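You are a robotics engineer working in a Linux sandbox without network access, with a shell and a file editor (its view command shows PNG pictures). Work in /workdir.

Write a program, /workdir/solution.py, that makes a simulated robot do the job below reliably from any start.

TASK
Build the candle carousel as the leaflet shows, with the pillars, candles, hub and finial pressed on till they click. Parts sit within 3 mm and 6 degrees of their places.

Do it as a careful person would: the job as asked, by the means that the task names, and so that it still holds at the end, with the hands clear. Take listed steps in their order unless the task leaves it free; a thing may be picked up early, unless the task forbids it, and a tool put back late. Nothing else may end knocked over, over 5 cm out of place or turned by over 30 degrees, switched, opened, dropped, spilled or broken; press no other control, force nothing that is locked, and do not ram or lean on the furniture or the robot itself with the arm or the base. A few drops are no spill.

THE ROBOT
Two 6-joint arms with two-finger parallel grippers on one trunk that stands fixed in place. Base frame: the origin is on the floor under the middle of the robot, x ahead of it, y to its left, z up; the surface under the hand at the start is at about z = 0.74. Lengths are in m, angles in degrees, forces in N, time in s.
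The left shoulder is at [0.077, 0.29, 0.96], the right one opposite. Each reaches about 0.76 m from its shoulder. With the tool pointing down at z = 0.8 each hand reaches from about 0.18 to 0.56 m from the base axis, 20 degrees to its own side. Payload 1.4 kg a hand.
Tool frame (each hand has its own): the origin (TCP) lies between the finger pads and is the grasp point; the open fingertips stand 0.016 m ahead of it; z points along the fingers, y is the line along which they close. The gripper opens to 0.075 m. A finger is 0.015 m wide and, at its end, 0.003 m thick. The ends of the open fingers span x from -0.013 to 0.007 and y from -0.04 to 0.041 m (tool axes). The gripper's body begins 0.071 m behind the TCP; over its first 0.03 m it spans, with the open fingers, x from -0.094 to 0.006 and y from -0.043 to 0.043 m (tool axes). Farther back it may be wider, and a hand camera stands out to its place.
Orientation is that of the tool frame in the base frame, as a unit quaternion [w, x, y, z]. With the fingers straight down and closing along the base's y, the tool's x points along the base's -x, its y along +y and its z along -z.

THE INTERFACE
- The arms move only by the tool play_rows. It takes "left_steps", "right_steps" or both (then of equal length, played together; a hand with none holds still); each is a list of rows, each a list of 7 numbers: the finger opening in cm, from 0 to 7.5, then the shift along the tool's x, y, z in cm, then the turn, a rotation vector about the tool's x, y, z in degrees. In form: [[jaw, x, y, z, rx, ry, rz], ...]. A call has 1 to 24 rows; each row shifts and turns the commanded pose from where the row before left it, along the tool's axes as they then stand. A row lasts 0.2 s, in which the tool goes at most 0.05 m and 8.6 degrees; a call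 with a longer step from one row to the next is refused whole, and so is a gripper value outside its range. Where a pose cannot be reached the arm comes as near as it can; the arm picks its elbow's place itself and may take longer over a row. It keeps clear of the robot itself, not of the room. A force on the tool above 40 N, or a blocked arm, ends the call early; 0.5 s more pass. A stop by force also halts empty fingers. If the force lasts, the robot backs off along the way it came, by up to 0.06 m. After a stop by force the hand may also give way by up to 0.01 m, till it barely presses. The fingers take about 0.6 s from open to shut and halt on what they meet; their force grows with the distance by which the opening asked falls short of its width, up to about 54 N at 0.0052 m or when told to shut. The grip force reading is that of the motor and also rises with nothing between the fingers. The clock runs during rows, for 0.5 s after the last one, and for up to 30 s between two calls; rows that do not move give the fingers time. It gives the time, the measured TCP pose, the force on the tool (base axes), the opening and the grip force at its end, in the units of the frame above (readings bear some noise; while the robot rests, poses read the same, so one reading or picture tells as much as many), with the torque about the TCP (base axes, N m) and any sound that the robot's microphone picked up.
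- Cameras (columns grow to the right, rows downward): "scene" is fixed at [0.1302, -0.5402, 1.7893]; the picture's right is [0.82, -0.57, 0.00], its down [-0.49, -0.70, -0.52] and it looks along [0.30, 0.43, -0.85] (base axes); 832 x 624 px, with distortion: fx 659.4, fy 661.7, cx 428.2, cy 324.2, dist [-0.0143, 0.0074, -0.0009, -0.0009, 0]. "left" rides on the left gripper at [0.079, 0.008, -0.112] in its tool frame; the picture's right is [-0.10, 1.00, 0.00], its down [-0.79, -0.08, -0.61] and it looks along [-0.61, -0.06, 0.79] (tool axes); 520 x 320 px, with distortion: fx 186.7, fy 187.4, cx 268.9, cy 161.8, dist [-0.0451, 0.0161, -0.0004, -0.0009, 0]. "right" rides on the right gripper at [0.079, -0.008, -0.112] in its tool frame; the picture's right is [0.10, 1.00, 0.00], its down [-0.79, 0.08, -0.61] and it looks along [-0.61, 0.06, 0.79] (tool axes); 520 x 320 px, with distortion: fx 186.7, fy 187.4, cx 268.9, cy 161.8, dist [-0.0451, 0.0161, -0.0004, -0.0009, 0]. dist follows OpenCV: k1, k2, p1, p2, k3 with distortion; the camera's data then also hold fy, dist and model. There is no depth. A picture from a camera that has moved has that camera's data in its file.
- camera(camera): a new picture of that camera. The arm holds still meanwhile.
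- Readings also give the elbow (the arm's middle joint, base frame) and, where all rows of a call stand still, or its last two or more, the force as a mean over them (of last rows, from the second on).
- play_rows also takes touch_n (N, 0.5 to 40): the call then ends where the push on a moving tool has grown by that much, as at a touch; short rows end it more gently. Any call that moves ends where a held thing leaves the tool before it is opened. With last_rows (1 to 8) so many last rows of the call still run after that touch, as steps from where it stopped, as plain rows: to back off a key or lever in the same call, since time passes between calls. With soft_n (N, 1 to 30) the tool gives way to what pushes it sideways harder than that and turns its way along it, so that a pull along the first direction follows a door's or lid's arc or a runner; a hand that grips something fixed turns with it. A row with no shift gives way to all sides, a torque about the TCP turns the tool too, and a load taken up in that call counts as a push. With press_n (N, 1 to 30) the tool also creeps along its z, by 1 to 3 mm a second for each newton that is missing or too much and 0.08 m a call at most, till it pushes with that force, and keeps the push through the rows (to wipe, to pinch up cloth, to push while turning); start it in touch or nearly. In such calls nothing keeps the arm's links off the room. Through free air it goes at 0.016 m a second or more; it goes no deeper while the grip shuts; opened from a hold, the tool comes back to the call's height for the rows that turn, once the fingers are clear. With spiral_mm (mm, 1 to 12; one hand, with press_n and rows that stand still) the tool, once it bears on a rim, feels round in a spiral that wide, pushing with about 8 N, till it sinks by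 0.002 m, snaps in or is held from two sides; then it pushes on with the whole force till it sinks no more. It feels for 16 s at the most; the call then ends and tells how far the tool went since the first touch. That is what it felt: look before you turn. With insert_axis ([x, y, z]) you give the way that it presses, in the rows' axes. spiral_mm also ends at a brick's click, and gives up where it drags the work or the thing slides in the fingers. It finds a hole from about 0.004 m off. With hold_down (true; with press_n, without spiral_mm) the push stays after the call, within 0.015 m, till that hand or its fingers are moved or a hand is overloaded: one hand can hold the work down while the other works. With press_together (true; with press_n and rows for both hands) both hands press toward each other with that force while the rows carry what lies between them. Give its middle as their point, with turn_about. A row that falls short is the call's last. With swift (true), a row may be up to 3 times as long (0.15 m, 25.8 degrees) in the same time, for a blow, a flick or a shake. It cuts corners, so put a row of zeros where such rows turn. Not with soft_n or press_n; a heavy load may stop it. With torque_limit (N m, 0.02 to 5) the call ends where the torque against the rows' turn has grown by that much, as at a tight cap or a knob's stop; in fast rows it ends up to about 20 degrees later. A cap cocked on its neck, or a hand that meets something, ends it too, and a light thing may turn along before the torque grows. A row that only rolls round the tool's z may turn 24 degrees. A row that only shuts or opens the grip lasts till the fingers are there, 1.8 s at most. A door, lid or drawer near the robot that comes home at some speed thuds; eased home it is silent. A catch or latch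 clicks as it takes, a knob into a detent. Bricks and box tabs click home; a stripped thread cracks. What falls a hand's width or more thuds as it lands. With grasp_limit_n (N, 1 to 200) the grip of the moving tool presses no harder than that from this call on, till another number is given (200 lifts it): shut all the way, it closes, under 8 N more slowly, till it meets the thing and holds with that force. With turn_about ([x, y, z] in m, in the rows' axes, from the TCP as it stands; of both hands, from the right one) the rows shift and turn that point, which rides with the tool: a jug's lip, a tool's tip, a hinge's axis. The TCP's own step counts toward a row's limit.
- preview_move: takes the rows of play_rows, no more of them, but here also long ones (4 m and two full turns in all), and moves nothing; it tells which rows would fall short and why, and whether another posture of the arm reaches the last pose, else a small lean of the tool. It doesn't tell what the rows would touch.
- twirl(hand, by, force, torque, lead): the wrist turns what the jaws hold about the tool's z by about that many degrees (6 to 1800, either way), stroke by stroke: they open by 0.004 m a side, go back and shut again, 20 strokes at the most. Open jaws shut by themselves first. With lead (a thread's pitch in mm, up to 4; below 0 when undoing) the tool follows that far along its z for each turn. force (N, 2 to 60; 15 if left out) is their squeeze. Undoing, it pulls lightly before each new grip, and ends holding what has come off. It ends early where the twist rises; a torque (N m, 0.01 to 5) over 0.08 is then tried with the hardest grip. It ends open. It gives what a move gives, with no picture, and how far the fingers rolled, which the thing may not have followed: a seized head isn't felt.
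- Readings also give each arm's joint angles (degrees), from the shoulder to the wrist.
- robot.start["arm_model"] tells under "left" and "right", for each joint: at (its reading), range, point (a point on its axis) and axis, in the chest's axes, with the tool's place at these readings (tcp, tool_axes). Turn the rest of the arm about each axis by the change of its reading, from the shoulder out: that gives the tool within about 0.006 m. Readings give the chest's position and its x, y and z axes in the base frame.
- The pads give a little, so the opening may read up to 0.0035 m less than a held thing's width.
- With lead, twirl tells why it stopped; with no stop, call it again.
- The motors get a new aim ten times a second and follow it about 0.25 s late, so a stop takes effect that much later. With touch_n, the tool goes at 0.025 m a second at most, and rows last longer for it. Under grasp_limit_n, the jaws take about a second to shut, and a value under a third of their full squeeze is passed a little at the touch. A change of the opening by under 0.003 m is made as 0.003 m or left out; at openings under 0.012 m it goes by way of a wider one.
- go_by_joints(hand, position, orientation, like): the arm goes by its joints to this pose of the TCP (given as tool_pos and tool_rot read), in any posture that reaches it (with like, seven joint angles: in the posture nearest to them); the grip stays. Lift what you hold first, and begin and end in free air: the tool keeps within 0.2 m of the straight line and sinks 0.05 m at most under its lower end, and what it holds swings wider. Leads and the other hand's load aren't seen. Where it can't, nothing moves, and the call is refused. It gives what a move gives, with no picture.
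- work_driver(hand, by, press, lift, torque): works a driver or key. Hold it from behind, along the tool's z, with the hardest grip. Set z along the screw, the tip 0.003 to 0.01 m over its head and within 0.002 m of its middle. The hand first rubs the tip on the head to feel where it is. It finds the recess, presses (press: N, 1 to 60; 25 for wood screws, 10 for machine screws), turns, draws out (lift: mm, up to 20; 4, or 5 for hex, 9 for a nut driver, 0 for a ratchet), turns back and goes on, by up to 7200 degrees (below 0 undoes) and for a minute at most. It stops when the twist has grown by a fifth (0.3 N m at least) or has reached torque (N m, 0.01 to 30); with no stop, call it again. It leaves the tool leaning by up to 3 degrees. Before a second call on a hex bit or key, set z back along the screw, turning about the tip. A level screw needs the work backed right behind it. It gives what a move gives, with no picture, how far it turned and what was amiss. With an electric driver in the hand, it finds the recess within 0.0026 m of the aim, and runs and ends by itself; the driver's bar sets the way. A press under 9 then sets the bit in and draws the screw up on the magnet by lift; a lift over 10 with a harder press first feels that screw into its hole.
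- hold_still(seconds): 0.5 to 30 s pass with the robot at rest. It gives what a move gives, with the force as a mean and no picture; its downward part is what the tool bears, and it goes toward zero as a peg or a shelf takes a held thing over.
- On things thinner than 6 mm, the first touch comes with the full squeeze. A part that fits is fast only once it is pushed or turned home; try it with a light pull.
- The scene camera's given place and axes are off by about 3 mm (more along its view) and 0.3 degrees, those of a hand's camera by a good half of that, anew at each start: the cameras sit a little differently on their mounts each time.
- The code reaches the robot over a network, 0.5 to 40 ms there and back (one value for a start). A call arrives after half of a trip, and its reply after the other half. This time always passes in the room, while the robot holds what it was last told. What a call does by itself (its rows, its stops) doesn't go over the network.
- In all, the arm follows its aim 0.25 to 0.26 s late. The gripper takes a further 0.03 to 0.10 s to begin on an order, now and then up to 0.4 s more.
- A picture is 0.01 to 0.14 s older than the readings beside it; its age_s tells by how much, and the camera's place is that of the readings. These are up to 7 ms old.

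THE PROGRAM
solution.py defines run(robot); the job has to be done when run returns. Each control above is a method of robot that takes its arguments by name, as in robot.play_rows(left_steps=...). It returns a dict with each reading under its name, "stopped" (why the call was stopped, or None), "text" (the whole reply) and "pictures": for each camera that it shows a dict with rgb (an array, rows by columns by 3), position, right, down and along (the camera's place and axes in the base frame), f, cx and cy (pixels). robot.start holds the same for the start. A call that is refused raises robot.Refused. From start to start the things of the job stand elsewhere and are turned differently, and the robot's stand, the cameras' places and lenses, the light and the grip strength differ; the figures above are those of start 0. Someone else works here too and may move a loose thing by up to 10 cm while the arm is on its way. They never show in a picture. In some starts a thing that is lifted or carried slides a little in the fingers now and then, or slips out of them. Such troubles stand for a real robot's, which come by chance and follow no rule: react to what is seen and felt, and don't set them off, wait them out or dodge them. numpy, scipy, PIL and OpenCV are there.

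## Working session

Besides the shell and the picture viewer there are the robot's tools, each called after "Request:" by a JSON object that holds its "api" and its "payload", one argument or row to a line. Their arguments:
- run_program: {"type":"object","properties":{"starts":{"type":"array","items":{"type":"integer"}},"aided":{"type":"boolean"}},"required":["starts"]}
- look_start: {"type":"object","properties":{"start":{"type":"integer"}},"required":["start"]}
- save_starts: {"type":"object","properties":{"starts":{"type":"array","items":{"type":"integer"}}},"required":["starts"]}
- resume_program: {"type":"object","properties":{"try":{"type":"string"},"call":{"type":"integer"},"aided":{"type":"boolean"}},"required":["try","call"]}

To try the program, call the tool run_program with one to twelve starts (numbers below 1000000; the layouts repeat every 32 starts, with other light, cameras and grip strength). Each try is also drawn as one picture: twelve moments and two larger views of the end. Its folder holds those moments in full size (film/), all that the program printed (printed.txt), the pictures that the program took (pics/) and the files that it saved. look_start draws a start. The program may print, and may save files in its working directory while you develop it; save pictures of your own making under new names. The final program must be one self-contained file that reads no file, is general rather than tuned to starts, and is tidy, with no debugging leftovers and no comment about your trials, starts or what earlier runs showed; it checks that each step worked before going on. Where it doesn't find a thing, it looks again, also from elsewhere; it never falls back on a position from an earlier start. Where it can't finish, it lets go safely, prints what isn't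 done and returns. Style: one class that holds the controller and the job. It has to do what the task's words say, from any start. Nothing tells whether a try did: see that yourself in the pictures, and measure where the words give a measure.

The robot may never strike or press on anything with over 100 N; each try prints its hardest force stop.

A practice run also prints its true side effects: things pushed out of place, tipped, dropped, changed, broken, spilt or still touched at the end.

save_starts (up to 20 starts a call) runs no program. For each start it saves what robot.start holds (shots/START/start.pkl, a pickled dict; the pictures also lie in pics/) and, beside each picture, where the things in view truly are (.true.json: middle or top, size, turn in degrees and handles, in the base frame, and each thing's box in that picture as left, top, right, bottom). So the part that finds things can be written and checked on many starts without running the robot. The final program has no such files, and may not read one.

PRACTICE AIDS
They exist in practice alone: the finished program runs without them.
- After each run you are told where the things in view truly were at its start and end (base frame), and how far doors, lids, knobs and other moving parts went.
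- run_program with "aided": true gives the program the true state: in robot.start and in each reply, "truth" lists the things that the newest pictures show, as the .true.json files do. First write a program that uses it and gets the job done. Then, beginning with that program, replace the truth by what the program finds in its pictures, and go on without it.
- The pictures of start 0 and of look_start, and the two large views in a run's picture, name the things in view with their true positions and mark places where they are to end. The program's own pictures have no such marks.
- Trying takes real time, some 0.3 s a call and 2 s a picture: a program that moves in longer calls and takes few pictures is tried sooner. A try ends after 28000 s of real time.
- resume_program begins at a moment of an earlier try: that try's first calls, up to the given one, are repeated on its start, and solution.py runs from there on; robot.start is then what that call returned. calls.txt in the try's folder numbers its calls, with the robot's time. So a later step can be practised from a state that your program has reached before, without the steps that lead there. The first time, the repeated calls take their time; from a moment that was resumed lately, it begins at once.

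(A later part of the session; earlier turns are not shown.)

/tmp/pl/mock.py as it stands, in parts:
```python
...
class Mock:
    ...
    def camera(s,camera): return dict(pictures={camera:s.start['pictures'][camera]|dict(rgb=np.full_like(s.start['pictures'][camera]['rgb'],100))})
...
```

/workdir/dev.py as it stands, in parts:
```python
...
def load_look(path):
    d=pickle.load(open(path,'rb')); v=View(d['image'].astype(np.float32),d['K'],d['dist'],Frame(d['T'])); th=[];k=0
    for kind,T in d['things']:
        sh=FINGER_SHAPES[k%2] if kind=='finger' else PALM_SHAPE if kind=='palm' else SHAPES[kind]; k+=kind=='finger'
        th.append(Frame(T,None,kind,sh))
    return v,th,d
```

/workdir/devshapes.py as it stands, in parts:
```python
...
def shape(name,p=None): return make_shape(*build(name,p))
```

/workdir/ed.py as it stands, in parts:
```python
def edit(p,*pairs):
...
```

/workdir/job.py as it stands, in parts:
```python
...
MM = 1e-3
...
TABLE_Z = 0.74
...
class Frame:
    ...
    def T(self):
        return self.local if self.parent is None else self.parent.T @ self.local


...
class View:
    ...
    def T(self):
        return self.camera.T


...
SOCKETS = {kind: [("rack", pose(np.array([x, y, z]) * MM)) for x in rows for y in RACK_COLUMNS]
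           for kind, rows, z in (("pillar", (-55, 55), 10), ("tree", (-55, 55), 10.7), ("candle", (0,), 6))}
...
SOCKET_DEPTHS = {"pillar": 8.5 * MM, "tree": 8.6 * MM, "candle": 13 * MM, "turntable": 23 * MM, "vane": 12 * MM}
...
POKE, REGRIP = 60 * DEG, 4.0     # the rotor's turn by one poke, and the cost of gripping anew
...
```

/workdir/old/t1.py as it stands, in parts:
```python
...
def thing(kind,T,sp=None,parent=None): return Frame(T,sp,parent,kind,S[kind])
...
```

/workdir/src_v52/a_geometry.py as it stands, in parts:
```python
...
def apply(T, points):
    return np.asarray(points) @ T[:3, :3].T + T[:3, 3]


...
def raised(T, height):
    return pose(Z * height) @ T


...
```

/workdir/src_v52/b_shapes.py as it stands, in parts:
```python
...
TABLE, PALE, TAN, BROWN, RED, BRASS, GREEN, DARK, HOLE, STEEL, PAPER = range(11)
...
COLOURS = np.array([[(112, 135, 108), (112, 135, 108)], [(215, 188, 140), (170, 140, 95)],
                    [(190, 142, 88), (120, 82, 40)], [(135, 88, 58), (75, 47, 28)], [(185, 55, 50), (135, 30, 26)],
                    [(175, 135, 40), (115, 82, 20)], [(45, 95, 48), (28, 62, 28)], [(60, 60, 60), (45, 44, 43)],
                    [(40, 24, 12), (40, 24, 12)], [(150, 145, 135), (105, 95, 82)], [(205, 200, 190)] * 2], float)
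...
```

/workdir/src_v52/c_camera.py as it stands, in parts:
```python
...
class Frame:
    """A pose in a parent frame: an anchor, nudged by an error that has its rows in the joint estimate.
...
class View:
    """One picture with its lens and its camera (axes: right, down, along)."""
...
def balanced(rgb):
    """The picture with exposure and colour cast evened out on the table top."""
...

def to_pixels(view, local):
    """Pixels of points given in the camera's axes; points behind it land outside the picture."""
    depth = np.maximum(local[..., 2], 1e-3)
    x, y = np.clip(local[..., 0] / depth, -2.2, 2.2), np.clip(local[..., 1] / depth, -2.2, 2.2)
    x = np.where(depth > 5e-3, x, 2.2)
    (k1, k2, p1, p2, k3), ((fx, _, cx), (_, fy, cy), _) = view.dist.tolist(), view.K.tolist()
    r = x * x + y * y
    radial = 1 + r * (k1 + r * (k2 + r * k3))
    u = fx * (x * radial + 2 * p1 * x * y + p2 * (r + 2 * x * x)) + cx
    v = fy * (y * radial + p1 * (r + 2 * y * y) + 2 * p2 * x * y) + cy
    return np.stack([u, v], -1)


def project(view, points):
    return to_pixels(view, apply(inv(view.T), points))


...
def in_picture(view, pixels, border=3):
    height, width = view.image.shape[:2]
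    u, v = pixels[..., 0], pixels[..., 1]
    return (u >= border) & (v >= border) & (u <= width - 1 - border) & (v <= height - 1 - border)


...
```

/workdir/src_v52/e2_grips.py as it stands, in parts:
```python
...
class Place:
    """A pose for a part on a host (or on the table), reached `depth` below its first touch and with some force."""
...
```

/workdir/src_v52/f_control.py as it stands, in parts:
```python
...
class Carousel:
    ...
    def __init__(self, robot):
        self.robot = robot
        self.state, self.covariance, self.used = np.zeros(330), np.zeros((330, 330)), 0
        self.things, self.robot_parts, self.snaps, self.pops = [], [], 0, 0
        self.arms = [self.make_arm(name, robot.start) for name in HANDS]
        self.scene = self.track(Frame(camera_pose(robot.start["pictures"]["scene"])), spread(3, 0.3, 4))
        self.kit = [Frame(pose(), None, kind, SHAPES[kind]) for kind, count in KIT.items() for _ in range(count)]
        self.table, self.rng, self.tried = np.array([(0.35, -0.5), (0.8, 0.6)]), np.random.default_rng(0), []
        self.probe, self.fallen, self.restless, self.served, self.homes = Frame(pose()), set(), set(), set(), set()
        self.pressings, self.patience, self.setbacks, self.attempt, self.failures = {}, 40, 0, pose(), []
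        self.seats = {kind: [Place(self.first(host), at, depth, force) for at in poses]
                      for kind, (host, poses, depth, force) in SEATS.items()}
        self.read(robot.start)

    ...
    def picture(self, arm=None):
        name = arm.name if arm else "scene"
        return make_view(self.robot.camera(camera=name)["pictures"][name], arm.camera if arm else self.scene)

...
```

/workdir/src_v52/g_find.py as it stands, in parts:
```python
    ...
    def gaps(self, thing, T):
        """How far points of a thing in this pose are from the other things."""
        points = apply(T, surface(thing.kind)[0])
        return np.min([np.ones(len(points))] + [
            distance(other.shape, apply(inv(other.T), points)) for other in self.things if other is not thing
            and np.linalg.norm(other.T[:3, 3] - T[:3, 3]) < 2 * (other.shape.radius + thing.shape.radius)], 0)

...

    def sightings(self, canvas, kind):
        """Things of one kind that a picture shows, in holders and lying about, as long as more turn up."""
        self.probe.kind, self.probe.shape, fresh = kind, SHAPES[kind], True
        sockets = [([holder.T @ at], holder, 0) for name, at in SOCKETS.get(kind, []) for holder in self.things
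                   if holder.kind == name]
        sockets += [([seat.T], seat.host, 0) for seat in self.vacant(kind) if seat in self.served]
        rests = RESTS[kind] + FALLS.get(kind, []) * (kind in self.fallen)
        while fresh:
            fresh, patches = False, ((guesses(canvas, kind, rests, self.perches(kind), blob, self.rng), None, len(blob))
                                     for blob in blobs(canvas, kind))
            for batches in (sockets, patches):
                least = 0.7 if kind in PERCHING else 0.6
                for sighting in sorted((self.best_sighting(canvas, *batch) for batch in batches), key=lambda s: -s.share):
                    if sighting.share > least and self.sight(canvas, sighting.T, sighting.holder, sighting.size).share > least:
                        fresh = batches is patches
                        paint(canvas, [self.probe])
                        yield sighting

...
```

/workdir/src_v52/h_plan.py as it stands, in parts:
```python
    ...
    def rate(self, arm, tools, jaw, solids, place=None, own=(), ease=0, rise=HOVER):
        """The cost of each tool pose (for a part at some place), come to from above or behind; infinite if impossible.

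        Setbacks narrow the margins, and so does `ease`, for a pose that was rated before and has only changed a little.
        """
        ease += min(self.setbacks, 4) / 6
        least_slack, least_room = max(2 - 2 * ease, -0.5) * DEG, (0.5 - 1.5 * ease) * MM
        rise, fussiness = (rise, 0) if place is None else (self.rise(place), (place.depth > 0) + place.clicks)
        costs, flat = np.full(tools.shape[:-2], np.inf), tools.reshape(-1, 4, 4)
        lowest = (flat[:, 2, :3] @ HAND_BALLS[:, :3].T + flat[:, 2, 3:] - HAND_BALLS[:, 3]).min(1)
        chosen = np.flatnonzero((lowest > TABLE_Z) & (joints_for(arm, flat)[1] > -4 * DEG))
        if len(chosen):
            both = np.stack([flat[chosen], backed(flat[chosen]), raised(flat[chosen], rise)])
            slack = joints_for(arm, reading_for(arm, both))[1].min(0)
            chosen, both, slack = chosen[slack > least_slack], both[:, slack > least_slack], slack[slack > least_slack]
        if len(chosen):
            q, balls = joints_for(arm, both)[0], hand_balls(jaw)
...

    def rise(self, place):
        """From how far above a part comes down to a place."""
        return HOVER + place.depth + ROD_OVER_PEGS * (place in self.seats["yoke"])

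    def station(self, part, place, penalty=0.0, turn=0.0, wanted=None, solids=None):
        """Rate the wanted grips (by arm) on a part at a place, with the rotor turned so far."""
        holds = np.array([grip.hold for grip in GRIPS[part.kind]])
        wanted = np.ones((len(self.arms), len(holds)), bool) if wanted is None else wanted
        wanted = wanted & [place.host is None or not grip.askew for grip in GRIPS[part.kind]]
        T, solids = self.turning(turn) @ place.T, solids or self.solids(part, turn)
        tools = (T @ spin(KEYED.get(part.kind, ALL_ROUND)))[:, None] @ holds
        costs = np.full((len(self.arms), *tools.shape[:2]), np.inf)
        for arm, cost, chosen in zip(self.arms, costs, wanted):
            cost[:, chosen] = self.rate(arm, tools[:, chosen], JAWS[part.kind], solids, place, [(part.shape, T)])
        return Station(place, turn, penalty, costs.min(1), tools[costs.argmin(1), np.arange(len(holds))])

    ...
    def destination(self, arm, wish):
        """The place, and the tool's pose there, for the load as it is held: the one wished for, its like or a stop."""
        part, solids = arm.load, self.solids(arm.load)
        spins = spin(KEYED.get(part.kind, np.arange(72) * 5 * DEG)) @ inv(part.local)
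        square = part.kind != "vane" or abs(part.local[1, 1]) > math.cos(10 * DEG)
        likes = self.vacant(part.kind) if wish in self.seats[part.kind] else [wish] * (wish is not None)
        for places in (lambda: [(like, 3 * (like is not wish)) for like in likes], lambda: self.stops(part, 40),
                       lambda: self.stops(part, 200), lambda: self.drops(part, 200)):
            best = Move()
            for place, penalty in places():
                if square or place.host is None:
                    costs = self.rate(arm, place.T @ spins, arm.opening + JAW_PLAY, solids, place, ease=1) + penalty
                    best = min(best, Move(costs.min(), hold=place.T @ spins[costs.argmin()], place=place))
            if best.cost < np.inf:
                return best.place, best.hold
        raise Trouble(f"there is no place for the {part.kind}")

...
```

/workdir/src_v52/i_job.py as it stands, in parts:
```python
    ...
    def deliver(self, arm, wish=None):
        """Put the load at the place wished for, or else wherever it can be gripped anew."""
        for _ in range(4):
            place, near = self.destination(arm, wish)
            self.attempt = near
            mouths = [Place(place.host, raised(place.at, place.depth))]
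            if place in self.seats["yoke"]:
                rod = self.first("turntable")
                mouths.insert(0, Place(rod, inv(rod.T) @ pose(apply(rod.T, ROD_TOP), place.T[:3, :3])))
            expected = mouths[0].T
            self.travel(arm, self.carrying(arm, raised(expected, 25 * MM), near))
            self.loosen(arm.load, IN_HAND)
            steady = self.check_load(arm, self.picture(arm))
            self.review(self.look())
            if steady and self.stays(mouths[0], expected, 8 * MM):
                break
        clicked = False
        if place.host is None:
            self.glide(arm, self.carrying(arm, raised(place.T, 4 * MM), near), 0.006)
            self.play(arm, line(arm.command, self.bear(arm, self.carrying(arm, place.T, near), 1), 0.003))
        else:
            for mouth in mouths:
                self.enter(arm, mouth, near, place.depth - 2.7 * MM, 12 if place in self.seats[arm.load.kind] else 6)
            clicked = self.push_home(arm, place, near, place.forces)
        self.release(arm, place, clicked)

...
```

```bash
cd /workdir; export OMP_NUM_THREADS=1; grep -n "make_view\|balanced" src/*.py *.py | grep -v "^job.py" | head; sed -n 150,338p src/f_control.py
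```

```text
src/b_shapes.py:6:# Each material's colour on upward and on upright faces, in a balanced picture.
src/c_camera.py:62:def balanced(rgb):
src/c_camera.py:71:def make_view(picture, camera):
src/c_camera.py:73:    return View(balanced(picture["rgb"]), K, np.array(picture.get("dist", np.zeros(5)), float), camera)
src/f_control.py:299:        return make_view(self.robot.camera(camera=name)["pictures"][name], arm.camera if arm else self.scene)
t7.py:8:    d=pickle.load(open(f'data/{n}.pkl','rb')); p=d['shots'][0][2]; v=make_view(p,Frame(camera_pose(p)))
t7.py:17:    st=pickle.load(open(f'shots/{n}/start.pkl','rb')); p=st['pictures']['scene']; v=make_view(p,Frame(camera_pose(p)))
t_det.py:18:        name,rd,p,truth=d['shots'][0]; s.read(rd); v=make_view(p,s.scene); s.review(v)
                    weight = trust / (1 + ((offsets - rates @ drift) / scale) ** 2) ** 2 / max(1, reach / 2) ** 2
                    information = rates.T @ (rates * weight[:, None])
                    gain = np.linalg.solve(np.eye(len(rows)) + information @ spread_of, rates.T @ (weight * offsets))
                    drift = spread_of @ gain
                self.state[:] = prior + self.covariance[:, rows] @ gain
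        for outline in found:
            match(outline, 1.5)
        return found, (rows, information)

    def learn(self, rows, information):
        columns = self.covariance[:, rows]
        self.covariance -= columns @ np.linalg.solve(np.eye(len(rows)) + information @ columns[rows],
                                                     information) @ columns.T
        self.covariance = (self.covariance + self.covariance.T) / 2

    # ------------------------------------------------------------ moving

    def read(self, reply):
        """Take over the readings of both arms."""
        for arm in self.arms:
            joints = np.delete(reply[arm.name + "_joint angles"], 2) * DEG
            if arm.joints is not None:
                rows, kept = arm.hand.rows[-6:], math.exp(-np.linalg.norm(joints - arm.joints) / (25 * DEG))
                self.state[rows] *= kept
                self.covariance[rows] *= kept
                self.covariance[:, rows] *= kept
                self.covariance[rows, rows] += (1 - kept ** 2) * SLACK ** 2
            arm.joints, arm.opening, arm.force = joints, reply[arm.name + "_opening"], reply[arm.name + "_ft_force"]
            arm.hand.anchor, arm.hand.basis = tool_pose(reply, arm.name), error_basis(arm, joints)
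            for finger, sign in zip(arm.fingers, (1, -1)):
                finger.anchor = pose(sign * arm.opening / 2 * Y)

    def play(self, arm, targets, firm=False, **options):
        """Command the tool through these poses, one row each where they are near enough.

        Tells whether the arm could follow; a stop by force is a trouble unless the move is meant to be firm.
        """
        targets = [T for start, end in zip([arm.command, *targets], targets) for T in line(start, end, 0.048)]
        for first in range(0, len(targets), 24):
            rows, command = [], arm.command
            for T in targets[first:first + 24]:
                step = inv(command) @ T
                row = np.r_[100 * arm.jaw, 100 * step[:3, 3], rotvec(step[:3, :3]) / DEG].round(2)
                command = command @ pose(row[1:4] / 100, rot(row[4:] * DEG))
                rows.append(row.tolist())
            try:
                reply = self.robot.play_rows(**{arm.name + "_steps": rows}, **options)
            except self.robot.Refused as refusal:
                raise Trouble(f"a move was refused: {refusal}") from refusal
            self.read(reply)
            heard = "".join(reply["text"].split("heard:")[1:])
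            self.snaps += heard.count("snap") + heard.count("click")
            self.pops += heard.count("pop")
            held_up = reply["stopped"] or "out of reach" in reply["text"]
            arm.command = arm.hand.anchor if held_up else command
            if arm.load and arm.opening < EMPTY:
                raise Trouble(f"the {arm.load.kind} slipped out")
            if reply["stopped"] and not firm:
                raise Trouble(f"the {arm.name} arm was stopped")
            if held_up:
                return False
        return True

    def glide(self, arm, goal, stride=0.012, **options):
        """Move the tool straight to a true pose."""
        return self.play(arm, line(arm.command, reading_for(arm, goal), stride), **options)

    def set_jaw(self, arm, jaw, **options):
        arm.jaw = min(jaw, WIDE)
        self.play(arm, [arm.command], firm=True, **options)

    def settle(self, arm, goal, across, along):
        """Creep to a true pose despite friction, unless something is in the way."""
        for _ in range(6):
            miss = gap(arm.hand.T, goal)
            if np.linalg.norm(miss[:2]) < across and abs(miss[2]) < along or (np.abs(arm.force) > TOUCHING).any():
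                break
            self.play(arm, line(arm.command, nudged(arm.command, miss * (1, 1, 0.8, 0.5, 0.5, 0.5)), 0.006))

    def rotor(self):
        """The built-in things that turn with the turntable."""
        return [thing for thing in self.riders(self.first("turntable")) if thing.seat]

    def turning(self, turn):
        """The motion of the rotor when it is turned so far."""
        axle = self.seats["turntable"][0].T
        return axle @ spin(turn) @ inv(axle)

    def solids(self, ignored=None, turn=0.0):
        """What an arm has to keep clear of, also as it would stand after a turn of the rotor."""
        rotor, motion = self.rotor() if turn else (), self.turning(turn)
        return [(TRUNK, pose())] + [(thing.shape, motion @ thing.T if thing in rotor else thing.T)
                                    for thing in self.things if thing is not ignored]

    def room(self, arm, q, balls, solids):
        """The arm's clearance from the solids and from the other arm in each of these postures."""
        other = self.other(arm)
        centres, radii = body_balls(arm, q, balls)
        theirs, their_radii = body_balls(other, other.joints[None], BULK)
        ours, our_radii = body_balls(arm, q, BULK)
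        apart = np.linalg.norm(ours[:, :, None] - theirs[0], axis=-1) - our_radii[:, None] - their_radii
        return np.minimum(clearance(centres, radii, solids), apart.min((1, 2)))

    def route(self, arm, goal):
        """A clear way to a true pose, as postures with their clearances."""
        balls = hand_balls(max(arm.jaw, arm.opening))
        balls = np.vstack([balls, load_balls(arm.load)]) if arm.load else balls
        solids, start = self.solids(arm.load), arm.hand.T
        (first, last), (_, slack) = joints_for(arm, np.array([start, goal]))
        if slack < -3 * DEG:
            raise Trouble(f"out of the {arm.name} arm's reach")
        ends = self.room(arm, np.array([first, last]), balls, solids)
        for batch, plans in enumerate(via_postures(arm, start, goal, self.rng)):
            paths = [posture_path(arm, [first, *vias, last]) for vias in plans]
            rooms = np.split(self.room(arm, np.vstack([q for q, _ in paths]), balls, solids),
                             np.cumsum([len(q) for q, _ in paths])[:-1])
            options = []
            for (q, travelled), room in zip(paths, rooms):
                away = np.maximum(np.array([travelled, travelled[-1] - travelled]) - 0.06, 0)
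                needed = np.minimum((np.minimum(ends - 2 * MM, 0.8 * ends)[:, None] + 0.15 * away).min(0), (14 - batch) * MM)
                if (room >= needed).all():
                    options.append(((np.diff(travelled) / stride_for(room[1:])).sum(), q, travelled, room))
            if options:
                return min(options, key=lambda option: option[0])[1:]
        raise Trouble(f"no clear way for the {arm.name} arm")

    def travel(self, arm, goal):
        """Move to a true pose around whatever stands in the way, slowly where there is little room."""
        for _ in range(3):
            q, travelled, room = self.route(arm, goal)
            stride = np.minimum(stride_for(room), 0.012 + 0.4 * np.minimum(travelled, travelled[-1] - travelled))
            clock = np.r_[0, np.cumsum(np.diff(travelled) / np.minimum(stride[1:], stride[:-1]))]
            ticks = np.linspace(0, clock[-1], math.ceil(clock[-1] + 0.01) + 1)[1:]
            q = np.stack([np.interp(ticks, clock, column) for column in q.T], 1)
            if self.play(arm, list(reading_for(arm, linkage(arm, q)[2]))):
                arm.command = nudged(arm.command, gap(arm.command, arm.hand.anchor) * (0.3, 0.3, 0.45, 0.3, 0.3, 0.3))
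                return
            if np.linalg.norm(gap(arm.hand.T, goal) * (1, 1, 1, 0.1, 0.1, 0.1)) < 15 * MM:
                return
        raise Trouble(f"the {arm.name} arm falls short")

    def park(self, arm):
        if np.abs(arm.joints - PARKED).max() > 10 * DEG:
            self.travel(arm, linkage(arm, PARKED)[2])

    # ------------------------------------------------------------ looking

    def picture(self, arm=None):
        name = arm.name if arm else "scene"
        return make_view(self.robot.camera(camera=name)["pictures"][name], arm.camera if arm else self.scene)

    def look(self, arm=None):
        return self.align(self.picture(arm))

    def align(self, view):
        """Bring the estimate into line with a picture."""
        arm, prior = next((arm for arm in self.arms if arm.camera is view.camera), None), self.state.copy()
        wanted = self.things + (arm.fingers if arm and not arm.load else [])
        free = list({frame: 0 for end in wanted + [view.camera] for frame, _, _ in lineage(end) if len(frame.rows)})
        for thing in self.things:
            self.loosen(thing, spread(0.1, 0.05, 0.03))
        unsure = self.doubt(arm.hand)[3:].max() / DEG if arm else 0
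        if unsure > 0.6:
            fixed = [thing for thing in wanted if thing.parent is not arm.hand]
            turn = best_turn(view, outlines(view, fixed, self.things + self.robot_parts, 6, 8), min(6, 2.5 * unsure))
            nudge = gap(arm.hand.T, view.T @ pose(R=rot(turn)) @ inv(arm.camera.local))
            pull = self.covariance[:, arm.hand.rows] @ arm.hand.basis.T
            self.state += pull @ np.linalg.solve(arm.hand.basis @ pull[arm.hand.rows], nudge)
        found, evidence = self.fit([view], wanted, free, (6, 4, 3, 2, 1.5) if unsure > 0.6 else (4, 3, 2, 1.5), prior)
        self.learn(*evidence)
        view.cache["found"] = found
        return view

    def pick(self, view, thing, anchors, bias=0, marks=None):
        """Give a thing the anchor at which a picture shows most edges of the marks, by default of all that it bears."""
        merits = []
        for thing.anchor in anchors:
            found = outlines(view, marks or self.riders(thing), self.things + self.robot_parts)
            for outline in found:
                match(outline, 2)
            merits.append(sum((o.trust * np.exp(-(o.offsets / 2.5) ** 2) - 0.3).sum() for o in found))
        merits[0] += bias
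        thing.anchor = anchors[np.argmax(merits)]
        self.note("pick", thing.kind, gap(anchors[0], thing.anchor) / np.repeat([MM, DEG], 3), bias, int(max(merits) - merits[0]), int(max(merits) - np.median(merits)))

    def find_spin(self, view, thing, most, bias=0, marks=None):
        """Spin a thing by the angle up to `most` that fits a picture best."""
        self.pick(view, thing, thing.anchor @ spin(np.r_[0, np.arange(-most, most + 0.01, 3 * DEG)]), bias, marks)
        self.loosen(thing, spread(0, 0, 0, 3))
```

```bash
cd /workdir; export OMP_NUM_THREADS=1; cat > /tmp/b.py <<'E'
import sys,glob,json,pickle; sys.path.insert(0,'/workdir')
from job import *
np.set_printoptions(precision=2,suppress=True,linewidth=190)
def table_colour(rgb, usual=None):
    few = np.asarray(rgb, np.float32)[::4, ::4].reshape(-1, 3) + 1
    warmth, greenness = (np.log(few) @ [[1, -1], [-1, 2], [0, -1]]).T
    green = (greenness > 0.23) & (greenness < 0.6) & (few[:, 1] > 60)
    top = few[green & (warmth < 0.06 + (np.percentile(warmth[green], 25) if usual is None else math.log(usual[0] / usual[1])))]
    return np.median(top, 0) if len(top) > 100 else usual
rows=[]
for d in sorted(glob.glob('/workdir/runs/0[45][0-9]_start*'))[-70:]:
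    for cam in ('scene','left','right'):
        fs=sorted(glob.glob(d+f'/pics/*_{cam}.png')); rs=[]
        if len(fs)<8 or '/000_' not in fs[0]: continue
        u=None
        for f in fs[::max(1,len(fs)//16)]:
            m=table_colour(cv2.imread(f)[...,::-1],u); u=m if u is None else u
            rs.append([np.log(m[0]/m[1]),np.log(m[1]/m[2]),m[1]])
        rs=np.array(rs); med=np.nanmedian(rs,0); rows.append((d[-11:],cam,*med,*np.nanmax(np.abs(rs-med),0),*(rs[0]-med)))
A=np.array([r[2:] for r in rows]); print(len(A)); print('min',A.min(0)); print('max',A.max(0))
for k in np.argsort(-A[:,3])[:8]: print(rows[k][:2],A[k])
for k in np.argsort(-A[:,0])[:3]: print(rows[k][:2],A[k])
E
python3 /tmp/b.py
```

```text
165
min [ -0.21   0.15  92.     0.     0.     0.    -0.01  -0.02 -11.  ]
max [  0.03   0.32 165.     0.07   0.08  50.     0.01   0.02  25.  ]
('049_start18', 'right') [ -0.09   0.19 114.     0.07   0.06  35.     0.01  -0.    10.  ]
('049_start17', 'right') [ -0.11   0.22 122.     0.06   0.02  25.     0.     0.01   8.  ]
('050_start27', 'right') [  0.01   0.28 121.     0.05   0.04  24.    -0.01  -0.01  17.  ]
('052_start76', 'right') [ -0.12   0.19 109.     0.05   0.02  14.     0.    -0.01   4.  ]
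('049_start10', 'right') [ -0.09   0.21 119.     0.04   0.03  22.    -0.     0.    -4.  ]
('052_start69', 'right') [  0.03   0.31 131.     0.04   0.03  31.     0.     0.     3.  ]
('049_start25', 'right') [ -0.17   0.15 115.5    0.04   0.03  14.5    0.     0.     4.5 ]
('043_start16', 'right') [ -0.06   0.22 120.5    0.04   0.02  14.5   -0.     0.     4.5 ]
('048_start49', 'scene') [  0.03   0.32 113.     0.01   0.01   1.     0.     0.     0.  ]
('052_start69', 'right') [  0.03   0.31 131.     0.04   0.03  31.     0.     0.     3.  ]
('050_start27', 'right') [  0.01   0.28 121.     0.05   0.04  24.    -0.01  -0.01  17.  ]
```

```bash
cd /workdir; export OMP_NUM_THREADS=1; cat ed.py; cat > /tmp/e.py <<'E'
import sys; sys.path.insert(0,'/workdir')
from ed import edit
edit('c_camera.py',(('def balanced(rgb):','def to_pixels'),'''def table_colour(rgb, usual=None):
    """The table top's colour in a picture. Once a camera's usual one is known, only the brightness is taken anew."""
    few = np.asarray(rgb, np.float32)[::4, ::4].reshape(-1, 3) + 1
    warmth, greenness = (np.log(few) @ [[1, -1], [-1, 2], [0, -1]]).T
    green = (greenness > 0.23) & (greenness < 0.6) & (few[:, 1] > 60)
    if usual is None:
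        return np.median(few[green & (warmth < np.percentile(warmth[green], 25) + 0.06)], 0)
    top = few[green & (warmth < math.log(usual[0] / usual[1]) + 0.06), 1]
    return usual * np.median(top) / usual[1] if len(top) > 100 else usual


def make_view(picture, camera, usual):
    """A picture with its exposure and colour cast evened out on the table top."""
    K = np.array([[picture["f"], 0, picture["cx"]], [0, picture.get("fy", picture["f"]), picture["cy"]], [0, 0, 1]])
    image = np.float32(picture["rgb"] * (COLOURS[TABLE, 0] / table_colour(picture["rgb"], usual)))
    return View(image, K, np.array(picture.get("dist", np.zeros(5)), float), camera)


'''))
edit('f_control.py',
('''        return make_view(self.robot.camera(camera=name)["pictures"][name], arm.camera if arm else self.scene)''',
'''        return make_view(self.robot.camera(camera=name)["pictures"][name], arm.camera if arm else self.scene, self.casts[name])'''),
('''        self.kit = [Frame(''','''        self.casts = {name: table_colour(picture["rgb"]) for name, picture in robot.start["pictures"].items()}
        self.kit = [Frame('''))
edit('h_plan.py',
('''        rise, fussiness = (rise, 0) if place is None else (self.rise(place), (place.depth > 0) + place.clicks)
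''','''        rise += place.depth + ROD_OVER_PEGS * (place in self.seats["yoke"]) if place else 0
        fussiness = (place.depth > 0) + place.clicks if place else 0
'''),
(('    def rise(self, place):','    def station('),''),
('solids, place, ease=1) + penalty','solids, place, ease=1, rise=27 * MM) + penalty'))
edit('i_job.py',
('''            place, near = self.destination(arm, wish)
            self.attempt = near
''','''            place, near = self.destination(arm, wish)
            if wish and place.host is not wish.host:
                self.failures.append(self.attempt)
            self.attempt = near
'''))
edit('g_find.py',
('''        sockets = [([holder.T @ at], holder, 0) for name, at in SOCKETS.get(kind, []) for holder in self.things
                   if holder.kind == name]
''','''        sockets = [([place.T], place.host, 0) for place in self.sockets(kind)]
'''),
('''    def sightings(self, canvas, kind):''','''    def sockets(self, kind):
        """The free holes for things of a kind in the holders that they come in."""
        return [Place(holder, at, SOCKET_DEPTHS[kind]) for name, at in SOCKETS.get(kind, []) for holder in self.things
                if holder.kind == name and not any(
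                    thing.parent is holder and np.linalg.norm(gap(at, thing.local)[:3]) < 8 * MM for thing in self.things)]

    def sightings(self, canvas, kind):'''))
E
python3 /tmp/e.py; grep -n "def stops" -A8 src/h_plan.py; grep -n "def make_view" -B3 -A10 src/c_camera.py | tail -8; grep -n "rise(" src/*.py
```

```text
def edit(p,*pairs):
    p='/workdir/src/'+p; s=open(p).read()
    for old,new in pairs:
        if isinstance(old,tuple):
            i=s.index(old[0]); j=s.index(old[1],i) if old[1] else len(s); s=s[:i]+new+s[j:]
        else:
            assert s.count(old)==1,(p,old,s.count(old)); s=s.replace(old,new)
    open(p,'w').write(s)
79:    def stops(self, part, count):
80-        """Places, with penalties, where a part can be set down to be gripped anew."""
81-        sockets = [Place(holder, at, SOCKET_DEPTHS[part.kind]) for name, at in SOCKETS.get(part.kind, [])
82-                   for holder in self.things if holder.kind == name
83-                   if part.kind != "pillar" or (part.kind, round(at[0, 3], 2)) in self.homes]
84-        stops = [(place, REGRIP + (7 if part.kind == "vane" else 1)) for place in sockets
85-                 if self.gaps(part, raised(place.T, place.depth + 5 * MM)).min() > 2 * MM]
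86-        rng, edge = np.random.default_rng(0), self.table[0, 0]
87-        for x, y, yaw in rng.uniform((edge + 0.03, -0.45, -math.pi), (0.62, 0.55, math.pi), (12 * count, 3)):
76-    image = np.float32(picture["rgb"] * (COLOURS[TABLE, 0] / table_colour(picture["rgb"], usual)))
77-    return View(image, K, np.array(picture.get("dist", np.zeros(5)), float), camera)
78-
79-
80-def to_pixels(view, local):
81-    """Pixels of points given in the camera's axes; points behind it land outside the picture."""
82-    depth = np.maximum(local[..., 2], 1e-3)
83-    x, y = np.clip(local[..., 0] / depth, -2.2, 2.2), np.clip(local[..., 1] / depth, -2.2, 2.2)
```

```bash
cd /workdir; export OMP_NUM_THREADS=1; cat > /tmp/e.py <<'E'
import sys; sys.path.insert(0,'/workdir')
from ed import edit
edit('g_find.py',(('    def sockets(self, kind):','    def sightings('),'''    def sockets(self, kind, ignored=None):
        """The free holes for things of a kind in the holders that they come in."""
        places = [Place(holder, at, SOCKET_DEPTHS[kind]) for name, at in SOCKETS.get(kind, []) for holder in self.things
                  if holder.kind == name]
        taken = [thing.T[:3, 3] for thing in self.things if thing.parent is not None and thing is not ignored]
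        return [place for place in places if all(np.linalg.norm(place.T[:3, 3] - point) > 8 * MM for point in taken)]

'''))
edit('h_plan.py',(('        sockets = [Place(holder, at, SOCKET_DEPTHS','        rng, edge = '),'''        stops = [(place, REGRIP + (7 if part.kind == "vane" else 1)) for place in self.sockets(part.kind, part)
                 if (part.kind != "pillar" or (part.kind, round(place.at[0, 3], 2)) in self.homes)
                 and self.gaps(part, raised(place.T, place.depth + 5 * MM)).min() > 2 * MM]
'''))
edit('h_plan.py',('(part.kind != "pillar" or (part.kind','(part.kind != "pillar" or (part.kind'))
E
python3 /tmp/e.py; python3 build.py; ls runs/052_start73 | grep -v '\.ck' ; ./lg.sh 52.73 'SIGHT vane|MOVE vane|TROUBLE|shut' 1 200 150 | awk -F'[][]' '{print}' | grep -v "shut [12][0-9]\.\|shut 54" | head -90
```

```text
calls.txt
film
film.png
log.txt
looks
pics
plays.pkl
printed.txt
solution.py
14:[0] SIGHT vane 1.23 new [397.2 415.6 764.3] True 
15:[0] SIGHT vane 0.99 new [394.1 340.4 764.3] True 
16:[0] SIGHT vane 1.26 new [700.4 273.8 752.8] False 
17:[0] SIGHT vane 1.24 new [597.7 452.1 751.8] False 
18:[0] SIGHT vane 1.15 new [456.9 592. 751.9] False 
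27:[21] SIGHT vane 1.26 was 0.01 [633.1 343.7 751.3] False [-67.3 69.9 -1.5]
28:[21] SIGHT vane 1.18 was 0.02 [656.7 374.4 752.9] False [59. -77.6 1. ]
29:[21] SIGHT vane 1.06 new [374.7 227.8 752.2] False 
33:[27] SIGHT vane 1.24 was 0.21 [608.5 351.2 752.4] False [-24.7 7.5 1.3]
38:[37] SIGHT vane 1.23 was 0.00 [728.6 357.2 752.4] False [120.1 6.1 0. ]
41:[42] SIGHT vane 1.23 was 0.05 [754.9 361.6 751.2] False [26.2 4.3 -1.3]
42:[42] SIGHT vane 1.18 new [574.2 353.8 752.3] False 
49:[55] SIGHT vane 1.07 was 0.02 [802.1 382.9 754. ] False [47.1 21.3 3. ]
60:[71] SIGHT vane 1.29 was 0.01 [845.2 449.8 752.9] False [43.2 66.8 -1.2]
63:[71] SIGHT vane 1.27 was 0.06 [850.4 486.4 752.9] False [5.1 36.5 0. ]
70:[92] shut 0.0 14.2 [0.5 -0.9 -1. ]
71:[94] TROUBLE the jaws missed the turntable
79:[94] SIGHT vane 1.26 was 0.05 [831.6 554.5 751.6] False [-18.7 68.1 -1.2]
83:[94] SIGHT vane 1.27 was 0.10 [805.9 584.5 751.6] False [-25.7 30.1 0.1]
93:[113] shut 6.9 7.4 [-0.4 0.7 0.4]
102:[120] SIGHT vane 1.29 was 0.04 [724.9 615.8 751.4] False [-80.9 31.3 -0. ]
112:[136] SIGHT vane 0.93 was 0.16 [397.5 415.4 764.2] True [-327.5 -200.4 13. ]
279:[394] SIGHT vane 1.24 was 0.58 [794.3 378.8 752.9] False [400.2 38.3 -11.3]
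283:[394] SIGHT vane 1.27 was 0.03 [820.8 403. 753. ] False [26.5 24.2 -0. ]
287:[414] SIGHT vane 0.99 was 0.28 [394.3 340.6 763.8] True [-426.4 -62.5 10.9]
442:[698] MOVE vane left cost -0.4 from [394.1 340.5 764.1] to hub [529.1 28.7 960.8] grip [24. 0. 5.4] [0.8 0. -0.6] [0. 1. 0.]
445:[704] SIGHT vane 0.89 was 0.58 [458.5 593. 751.2] False [1.2 1.1 -0. ]
449:[710] shut 8.8 9.8 [0.3 -0. 0.4]
469:[738] SIGHT vane 1.25 was 0.60 [807.3 389.1 752.7] False [233.3 35.2 0.5]
472:[738] MOVE vane left cost 5.5 from [375.7 228.1 751.6] to hub [495.9 45.3 960.5] grip [34. 0. 5.4] [-0.5 0.2 -0.8] askew turns [-0. -1. -0.3]
478:[760] shut 8.8 9.8 [0. -1.2 6.5]
498:[780] MOVE vane left cost 10.8 from [457.6 592.3 751.3] to table [337. 50. 752.3] grip [8. 0. 5.4] [0. 0.5 -0.9] askew [-0. -0.9 -0.5]
504:[803] shut 8.8 13.8 [-0.8 0.1 7. ]
526:[848] MOVE vane left cost 2.8 from [338.9 47.2 752.2] to hub [498.3 48.6 960.4] grip [24. 0. 5.4] [-0.6 0.2 -0.7] askew turns [-0. -1. -0.3]
532:[867] shut 8.8 9.8 [-1.3 0.4 4. ]
556:[905] SIGHT vane 0.78 new [577.4 355. 749.9] False 
557:[905] TROUBLE the hands cannot get at the vane
563:[905] MOVE vane left cost 0.6 from [398.3 416.4 764.6] to hub [526.9 24.5 960.6] grip [24. 0. 5.4] [0.6 0. -0.8] [0. 1. 0.]
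566:[919] SIGHT vane 0.96 was 0.91 [399.1 416.5 763.7] True [0.7 -0. -1. ]
570:[924] shut 9.0 9.8 [1.4 -0.7 -0.7]
591:[958] SIGHT vane 1.15 new [808.1 389.4 751.5] False 
592:[958] TROUBLE the hands cannot get at the vane
599:[962] SIGHT vane 1.06 new [807. 387. 752.6] False 
600:[962] TROUBLE the hands cannot get at the vane
605:[962] MOVE vane left cost 10.1 from [577.8 354.3 748. ] to table [370.8 513. 752.3] grip [22. 0. 5.4] [0.1 0.6 -0.8] askew turns 0.026 [0.1 0.8 0.
609:[986] SIGHT vane 1.13 was 0.91 [576.2 357.5 761.4] False [0.1 2.6 10.9]
614:[996] shut 0.0 0.0 [-1.8 -0.1 5. ]
615:[998] TROUBLE the jaws missed the vane
620:[998] SIGHT vane 0.93 new [588.3 349.1 753. ] False 
634:[1033] SIGHT vane 0.90 new [849.9 402.2 751.4] False 
635:[1033] TROUBLE the hands cannot get at the vane
642:[1033] MOVE vane left cost 8.9 from [582.2 353.6 744.5] to table [370.8 513. 752.3] grip [7. 0. 5.4] [0. 0.4 -0.9] askew turns 0.026 [-0. 0.9 0.4]
646:[1052] SIGHT vane 1.11 was 0.38 [574.9 358.5 760.8] False [-4.7 4.7 12.1]
648:[1052] TROUBLE the vane lies otherwise than expected
653:[1052] SIGHT vane 1.01 new [807.4 389.5 752. ] False 
655:[1052] MOVE vane left cost 15.6 from [807.4 389.4 752.3] to table [607.3 475.7 752.3] grip [7. 0. 5.4] [-0.3 -0.5 -0.8] askew turns 0.026 [0.3 0.8
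658:[1077] SIGHT vane 0.79 was 0.71 [804.5 386.7 752.4] False [-3.6 -3.3 1.4]
663:[1087] TROUBLE something keeps the jaws from the vane
673:[1094] SIGHT vane 0.92 new [888.7 463.8 752. ] False 
674:[1094] TROUBLE the hands cannot get at the vane
681:[1094] MOVE vane left cost 9.8 from [576.1 354.1 751.4] to table [370.8 513. 752.3] grip [22. 0. 5.4] [0.5 0.6 -0.6] askew turns 0.026 [-0.6 0.8 0
684:[1113] SIGHT vane 1.03 was 0.84 [576.2 353.4 751.7] False [0.2 -0.6 -0. ]
689:[1126] shut 0.0 0.0 [-10.2 -4. 4.6]
690:[1128] TROUBLE the jaws missed the vane
697:[1128] SIGHT vane 0.95 new [584.9 346.4 749.7] False 
698:[1128] SIGHT vane 0.77 new [848.8 501.2 751.6] False 
700:[1128] MOVE vane left cost 2.5 from [585.1 345.6 748.9] to hub [504.2 53.5 960.4] grip [24. 0. 5.4] [-0.6 0. -0.8] [-0. -1. 0.]
703:[1144] SIGHT vane 0.99 was 0.21 [583.2 355.7 745.7] False [-2. 10.8 -2.4]
705:[1144] TROUBLE the vane lies otherwise than expected
713:[1156] SIGHT vane 1.18 new [849.9 501.1 751.5] False 
714:[1156] TROUBLE the hands cannot get at the vane
721:[1160] SIGHT vane 1.21 new [849.5 501.6 752.6] False 
722:[1160] TROUBLE the hands cannot get at the vane
```

```bash
cd /workdir; export OMP_NUM_THREADS=1; sed -n 604,620p runs/052_start73/log.txt | cut -c1-200; cat > /tmp/c.py <<'E'
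import sys,glob; sys.path.insert(0,'/workdir')
from dev import *
def vane(n):
    v,th,d=load_look(f'/workdir/runs/052_start73/looks/{n:03d}.pkl')
    c=[t for t in th if t.kind=='vane' and np.linalg.norm(t.T[:2,3]-(0.577,0.354))<0.02]
    return v,th,c[0] if c else None
for f in sorted(glob.glob('/workdir/runs/052_start73/looks/*.pkl')):
    n=int(f[-7:-4]); v,th,t=vane(n)
    if t is not None and (v.image.shape[1]<600 or n>170):
        p=project(v,apply(t.T,t.shape.centre))
        if in_picture(v,p,20):
            R=t.T[:3,:3]; print(n,v.image.shape[1],t.T[:3,3]/MM,'pitch %.0f roll %.0f yaw %.0f'%(-np.degrees(np.arcsin(R[2,0])),np.degrees(np.arctan2(R[2,1],R[2,2])),np.degrees(np.arctan2(R[1,0],R[0,0]))),'low %.1f'%((apply(t.T,t.shape.edge_points)[:,2].min()-TABLE_Z)/MM),'cam',(v.T[:3,3]-t.T[:3,3])/MM)
E
python3 /tmp/c.py | tail -42
```

```text
[962] LOOK 174 scene moved [ 0. -0. -0.  0.  0. -0.] 3.94s 
[962]    MOVE vane left cost 10.1 from [577.8 354.3 748. ] to table [370.8 513.  752.3] grip [22.   0.   5.4] [ 0.1  0.6 -0.8] askew turns 0.026 [0.1 0.8 0.6]
[986] LOOK 175 left moved [-0.1 -0.6 -1.  -0.4  0.   0. ] 1.81s fing 0.45/89
[986]    DOUBT tray 0.56/459 0.56 0.72 [470.8 338.4 739.9]
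[986]    DOUBT vane 0.91/94 0.82 0.89 [576.1 354.8 750.5]
[986]    SIGHT vane 1.13 was 0.91 [576.2 357.5 761.4] False [ 0.1  2.6 10.9]
[986]    confirm vane 0.91/94 True [-1.7  0.5  2.5] [3.2 0.9 1.9]
[989] LOOK 176 left moved [-1.   1.2 -1.4  0.   0.1 -0.1] 1.60s tray 0.54/370 fing 0.30/88
[989]    near 0.70/102
[994]    gentle 0.0
[996]    shut 0.0 0.0 [-1.8 -0.1  5. ]
[998]    TROUBLE the jaws missed the vane

[998] CHECKPOINT c663 call 663 real 1565 robot 525
[998]    STEP vane
[998] LOOK 177 scene moved [ 0.1  0.1  0.  -0.   0.  -0. ] 3.66s cand 0.54/22
[998]    SIGHT vane 0.93 new [588.3 349.1 753. ] False 
92 520 [574.  353.7 752.2] pitch 8 roll -33 yaw -85 low 0.1 cam [ -86.2 -518.7  155.2]
94 520 [573.9 353.7 752.2] pitch 8 roll -33 yaw -85 low 0.1 cam [ -86.6 -516.4  142.4]
95 520 [573.9 353.7 752.2] pitch 8 roll -33 yaw -85 low 0.1 cam [ -98.8 -529.9  146.8]
97 520 [573.9 353.7 752.2] pitch 8 roll -33 yaw -85 low 0.1 cam [-304.7 -683.1  136.5]
98 520 [573.9 353.7 752.2] pitch 8 roll -33 yaw -85 low 0.1 cam [-292.4 -676.9   99.8]
99 520 [573.9 353.7 752.2] pitch 8 roll -33 yaw -85 low 0.1 cam [-288.6 -672.1  130.1]
100 520 [573.9 353.7 752.2] pitch 8 roll -33 yaw -85 low 0.1 cam [-261.2 -388.9  153.7]
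102 520 [573.8 353.7 752.2] pitch 8 roll -33 yaw -85 low 0.1 cam [-260.3 -388.9  139.3]
103 520 [573.8 353.7 752.2] pitch 8 roll -33 yaw -85 low 0.1 cam [-271.7 -402.1  145. ]
108 520 [573.9 353.7 752.2] pitch 8 roll -33 yaw -85 low 0.1 cam [-155.2 -469.2  288.5]
110 520 [573.9 353.7 752.2] pitch 8 roll -33 yaw -85 low 0.1 cam [-157.  -469.6  277. ]
111 520 [573.9 353.7 752.2] pitch 8 roll -33 yaw -85 low 0.1 cam [-156.4 -468.8  234.6]
112 520 [573.9 353.7 752.2] pitch 8 roll -33 yaw -85 low 0.1 cam [-166.9 -482.1  247.3]
122 520 [573.9 353.9 752.3] pitch 8 roll -33 yaw -85 low 0.2 cam [-327.6    5.3   69. ]
123 520 [573.9 353.9 752.3] pitch 8 roll -33 yaw -85 low 0.2 cam [-301.7    2.4   42.5]
124 520 [573.9 353.9 752.2] pitch 8 roll -33 yaw -85 low 0.2 cam [-299.7    0.3   70.4]
163 520 [578.9 354.1 747.1] pitch 2 roll -30 yaw -90 low -5.0 cam [-318.5   78.7  104.1]
164 520 [578.9 354.1 747.1] pitch 2 roll -30 yaw -90 low -5.0 cam [-297.6   78.    73.6]
165 520 [578.9 354.1 747.1] pitch 2 roll -30 yaw -90 low -5.0 cam [-293.5   73.    96.9]
172 832 [578.1 354.3 747.9] pitch 3 roll -30 yaw -89 low -4.3 cam [-582.8 -607.6 1461.2]
174 832 [577.8 354.3 748. ] pitch 4 roll -31 yaw -89 low -4.1 cam [-582.5 -607.5 1461.1]
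175 520 [576.1 354.8 750.5] pitch 7 roll -32 yaw -87 low -1.7 cam [  4.7  50.6 168.6]
176 520 [575.9 354.7 751.1] pitch 8 roll -31 yaw -87 low -1.1 cam [  6.   47.5 131.9]
178 832 [587.4 349.6 753.4] pitch 2 roll -3 yaw -96 low 1.2 cam [-591.9 -602.7 1455.8]
179 520 [584.8 353.  742.3] pitch 1 roll -12 yaw -93 low -10.2 cam [-199.9 -302.8  342.2]
180 520 [584.8 353.5 742. ] pitch 2 roll -13 yaw -93 low -10.5 cam [-234.6 -336.4  347.3]
181 832 [584.8 353.5 742.1] pitch 2 roll -13 yaw -93 low -10.4 cam [-589.2 -606.6 1467.1]
183 832 [582.8 353.6 743.9] pitch 2 roll -14 yaw -92 low -8.7 cam [-587.3 -606.6 1465.4]
184 832 [582.2 353.6 744.5] pitch 3 roll -15 yaw -91 low -8.1 cam [-586.6 -606.6 1464.7]
185 520 [579.6 353.8 748.7] pitch 5 roll -17 yaw -90 low -3.9 cam [-21.1  75.9 158.3]
186 832 [576.2 354.2 751.8] pitch 8 roll -30 yaw -87 low -0.4 cam [-580.6 -607.2 1457.4]
187 832 [576.2 354.1 751.7] pitch 8 roll -31 yaw -87 low -0.6 cam [-580.6 -607.2 1457.5]
190 832 [576.2 354.1 751.5] pitch 8 roll -31 yaw -87 low -0.7 cam [-580.7 -607.2 1457.6]
192 832 [576.1 354.1 751.5] pitch 8 roll -31 yaw -87 low -0.7 cam [-580.6 -607.2 1457.7]
193 832 [576.1 354.1 751.4] pitch 8 roll -32 yaw -87 low -0.8 cam [-580.6 -607.3 1457.8]
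194 520 [576.  354.  751.7] pitch 8 roll -31 yaw -87 low -0.5 cam [-73.3  94.4 120.1]
195 520 [576.  354.  751.5] pitch 8 roll -31 yaw -87 low -0.7 cam [-60.4  81.   91.1]
197 832 [585.1 345.6 748.9] pitch -1 roll 7 yaw -103 low -3.5 cam [-589.6 -598.8 1460.3]
198 520 [585.2 344.9 748. ] pitch -3 roll 8 yaw -103 low -4.4 cam [ -58.5 -173.8   86.9]
199 832 [582.6 354.1 746.5] pitch 2 roll -55 yaw -98 low -3.7 cam [-587.1 -607.3 1462.6]
200 832 [582.5 353.9 746.6] pitch 2 roll -55 yaw -98 low -3.5 cam [-587.  -607.2 1462.6]
202 832 [582.3 353.7 746.6] pitch 2 roll -55 yaw -98 low -3.3 cam [-586.8 -607.  1462.5]
```

```bash
cd /workdir; ls -d runs/*_start{16,48,80,21,53,85,9,41} 2>/dev/null; for r in $(ls -d runs/*_start{16,48,80} 2>/dev/null); do echo $r; grep -E 'SIGHT vane' $r/log.txt | sed 's/  */ /g; s/\[ /[/g' | head -22 | cut -c1-100; done
```

```text
runs/034_start21
runs/035_start21
runs/037_start21
runs/043_start16
runs/043_start9
runs/045_start16
runs/045_start9
runs/046_start16
runs/047_start16
runs/047_start21
runs/047_start9
runs/048_start41
runs/043_start16
[0] SIGHT vane 1.26 new [359.7 353.9 764.3] True 
[0] SIGHT vane 1.26 new [380.8 205.4 764.3] True 
[0] SIGHT vane 1.19 new [529.3 226.7 764.3] True 
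[0] SIGHT vane 1.23 new [786.3 257.9 751.7] False 
[0] SIGHT vane 1.20 new [420.6 532.4 751.9] False 
[0] SIGHT vane 1.18 new [592.6 423.9 752.4] False 
[15] SIGHT vane 1.24 was 0.01 [853.7 280.1 752.3] False [67.5 22.3 0.5]
[21] SIGHT vane 0.99 was 0.16 [874.7 297.9 751.6] False [20.8 17.8 -0.4]
[28] SIGHT vane 1.22 was 0.04 [894.7 325.2 752.1] False [20.4 27.1 0.6]
[32] SIGHT vane 1.22 was 0.00 [588.9 434.3 751.6] False [-3.7 10.4 -0.6]
[32] SIGHT vane 1.20 was 0.04 [359.2 364.6 770.5] False [-0.4 10.8 6.3]
[32] SIGHT vane 1.20 was 0.00 [418.7 543.6 752.6] False [-2. 11.1 0.8]
[39] SIGHT vane 1.24 was 0.03 [590.8 423.2 753.1] False [1.8 -11.1 1.6]
[39] SIGHT vane 1.24 was 0.15 [909.7 373.8 751.2] False [15. 48.4 -0.7]
[39] SIGHT vane 1.00 was 0.01 [420. 531.7 751.9] False [1.2 -11.9 -0.7]
[62] SIGHT vane 1.25 was 0.05 [359.6 353.9 764.3] True [1.7 -9.7 4.1]
[62] SIGHT vane 1.27 was 0.01 [876.2 473.8 752.1] False [-34.1 100.1 0.6]
[80] SIGHT vane 1.28 was 0.03 [801. 514.2 752.1] False [-75.2 40.3 0.1]
[98] SIGHT vane 1.25 was 0.05 [716.4 496.6 753.4] False [-84.5 -17.7 1. ]
[122] SIGHT vane 1.24 was 0.00 [654. 411.8 752. ] False [-60. -84.9 -1.9]
[138] SIGHT vane 1.27 was 0.02 [661.3 335.6 753. ] False [7.3 -76.1 0.8]
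[164] SIGHT vane 1.20 was 0.00 [753.9 259.9 752.3] False [92.5 -75.7 -0.8]
runs/045_start16
[0] SIGHT vane 1.26 new [359.7 353.9 764.3] True 
[0] SIGHT vane 1.26 new [380.8 205.4 764.3] True 
[0] SIGHT vane 1.19 new [529.3 226.7 764.3] True 
[0] SIGHT vane 1.23 new [786.3 257.9 751.7] False 
[0] SIGHT vane 1.20 new [420.6 532.4 751.9] False 
[0] SIGHT vane 1.18 new [592.6 423.9 752.4] False 
[15] SIGHT vane 1.25 was 0.01 [852.2 279.1 751.6] False [65.9 21.2 -0.2]
[30] SIGHT vane 1.25 was 0.04 [897.9 330.7 752.9] False [45.6 51.6 1.3]
[34] SIGHT vane 1.20 was 0.26 [906.5 350.4 751.1] False [8.4 19.7 -2.1]
[42] SIGHT vane 1.10 was 0.10 [905. 382.2 754.1] False [-1.5 31.9 2.9]
[57] SIGHT vane 1.28 was 0.03 [890.2 455.2 752.2] False [-19.4 72.8 -1.9]
[57] SIGHT vane 1.29 was 0.11 [867.6 482.8 751.5] False [-22.6 27.6 -0.7]
[81] SIGHT vane 1.28 was 0.03 [795.7 515. 752.1] False [-71.9 32.2 0.6]
[100] SIGHT vane 1.26 was 0.06 [708.7 491. 753.3] False [-86.9 -24. 0.9]
runs/046_start16
[61] SIGHT vane 1.00 was 0.04 [882.2 467.2 751.8] False [-25.3 85. -2. ]
[71] SIGHT vane 0.99 was 0.13 [845. 498.8 753.3] False [-36.6 31. 1.4]
[81] SIGHT vane 0.95 was 0.05 [802.1 514.2 751.2] False [-41. 14.2 -2.3]
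[89] SIGHT vane 1.10 was 0.03 [751.5 513.8 753.1] False [-49.4 -0.5 1.9]
[92] SIGHT vane 1.21 was 0.16 [414.2 549. 751.6] False [-4.4 -10.9 0.9]
[100] SIGHT vane 1.21 was 0.09 [409.2 461.7 751.9] False [2.6 -32.8 0.1]
[104] SIGHT vane 1.04 was 0.11 [418.5 444.1 752.1] False [9.3 -17.6 0.2]
[104] SIGHT vane 1.03 was 0.10 [688.1 482.8 753.8] False [-63.5 -30.9 0.7]
runs/047_start16
[0] SIGHT vane 1.26 new [359.7 353.9 764.3] True 
[0] SIGHT vane 1.26 new [380.8 205.4 764.3] True 
[0] SIGHT vane 1.19 new [529.3 226.7 764.3] True 
[0] SIGHT vane 1.23 new [786.3 257.9 751.7] False 
[0] SIGHT vane 1.20 new [420.6 532.4 751.9] False 
[0] SIGHT vane 1.18 new [592.6 423.9 752.4] False 
[15] SIGHT vane 1.22 was 0.01 [850.6 278. 752.9] False [64.3 20.2 1.2]
[20] SIGHT vane 1.28 was 0.17 [867. 293.1 754. ] False [16.3 15.1 1.3]
[27] SIGHT vane 1.28 was 0.07 [892.1 320.3 753.7] False [25. 27.2 -0.2]
[32] SIGHT vane 1.28 was 0.20 [899.6 343. 753.3] False [7.4 22.8 -0.6]
[57] SIGHT vane 1.27 was 0.03 [907.1 416. 751.6] False [7.2 73.1 -1.9]
```

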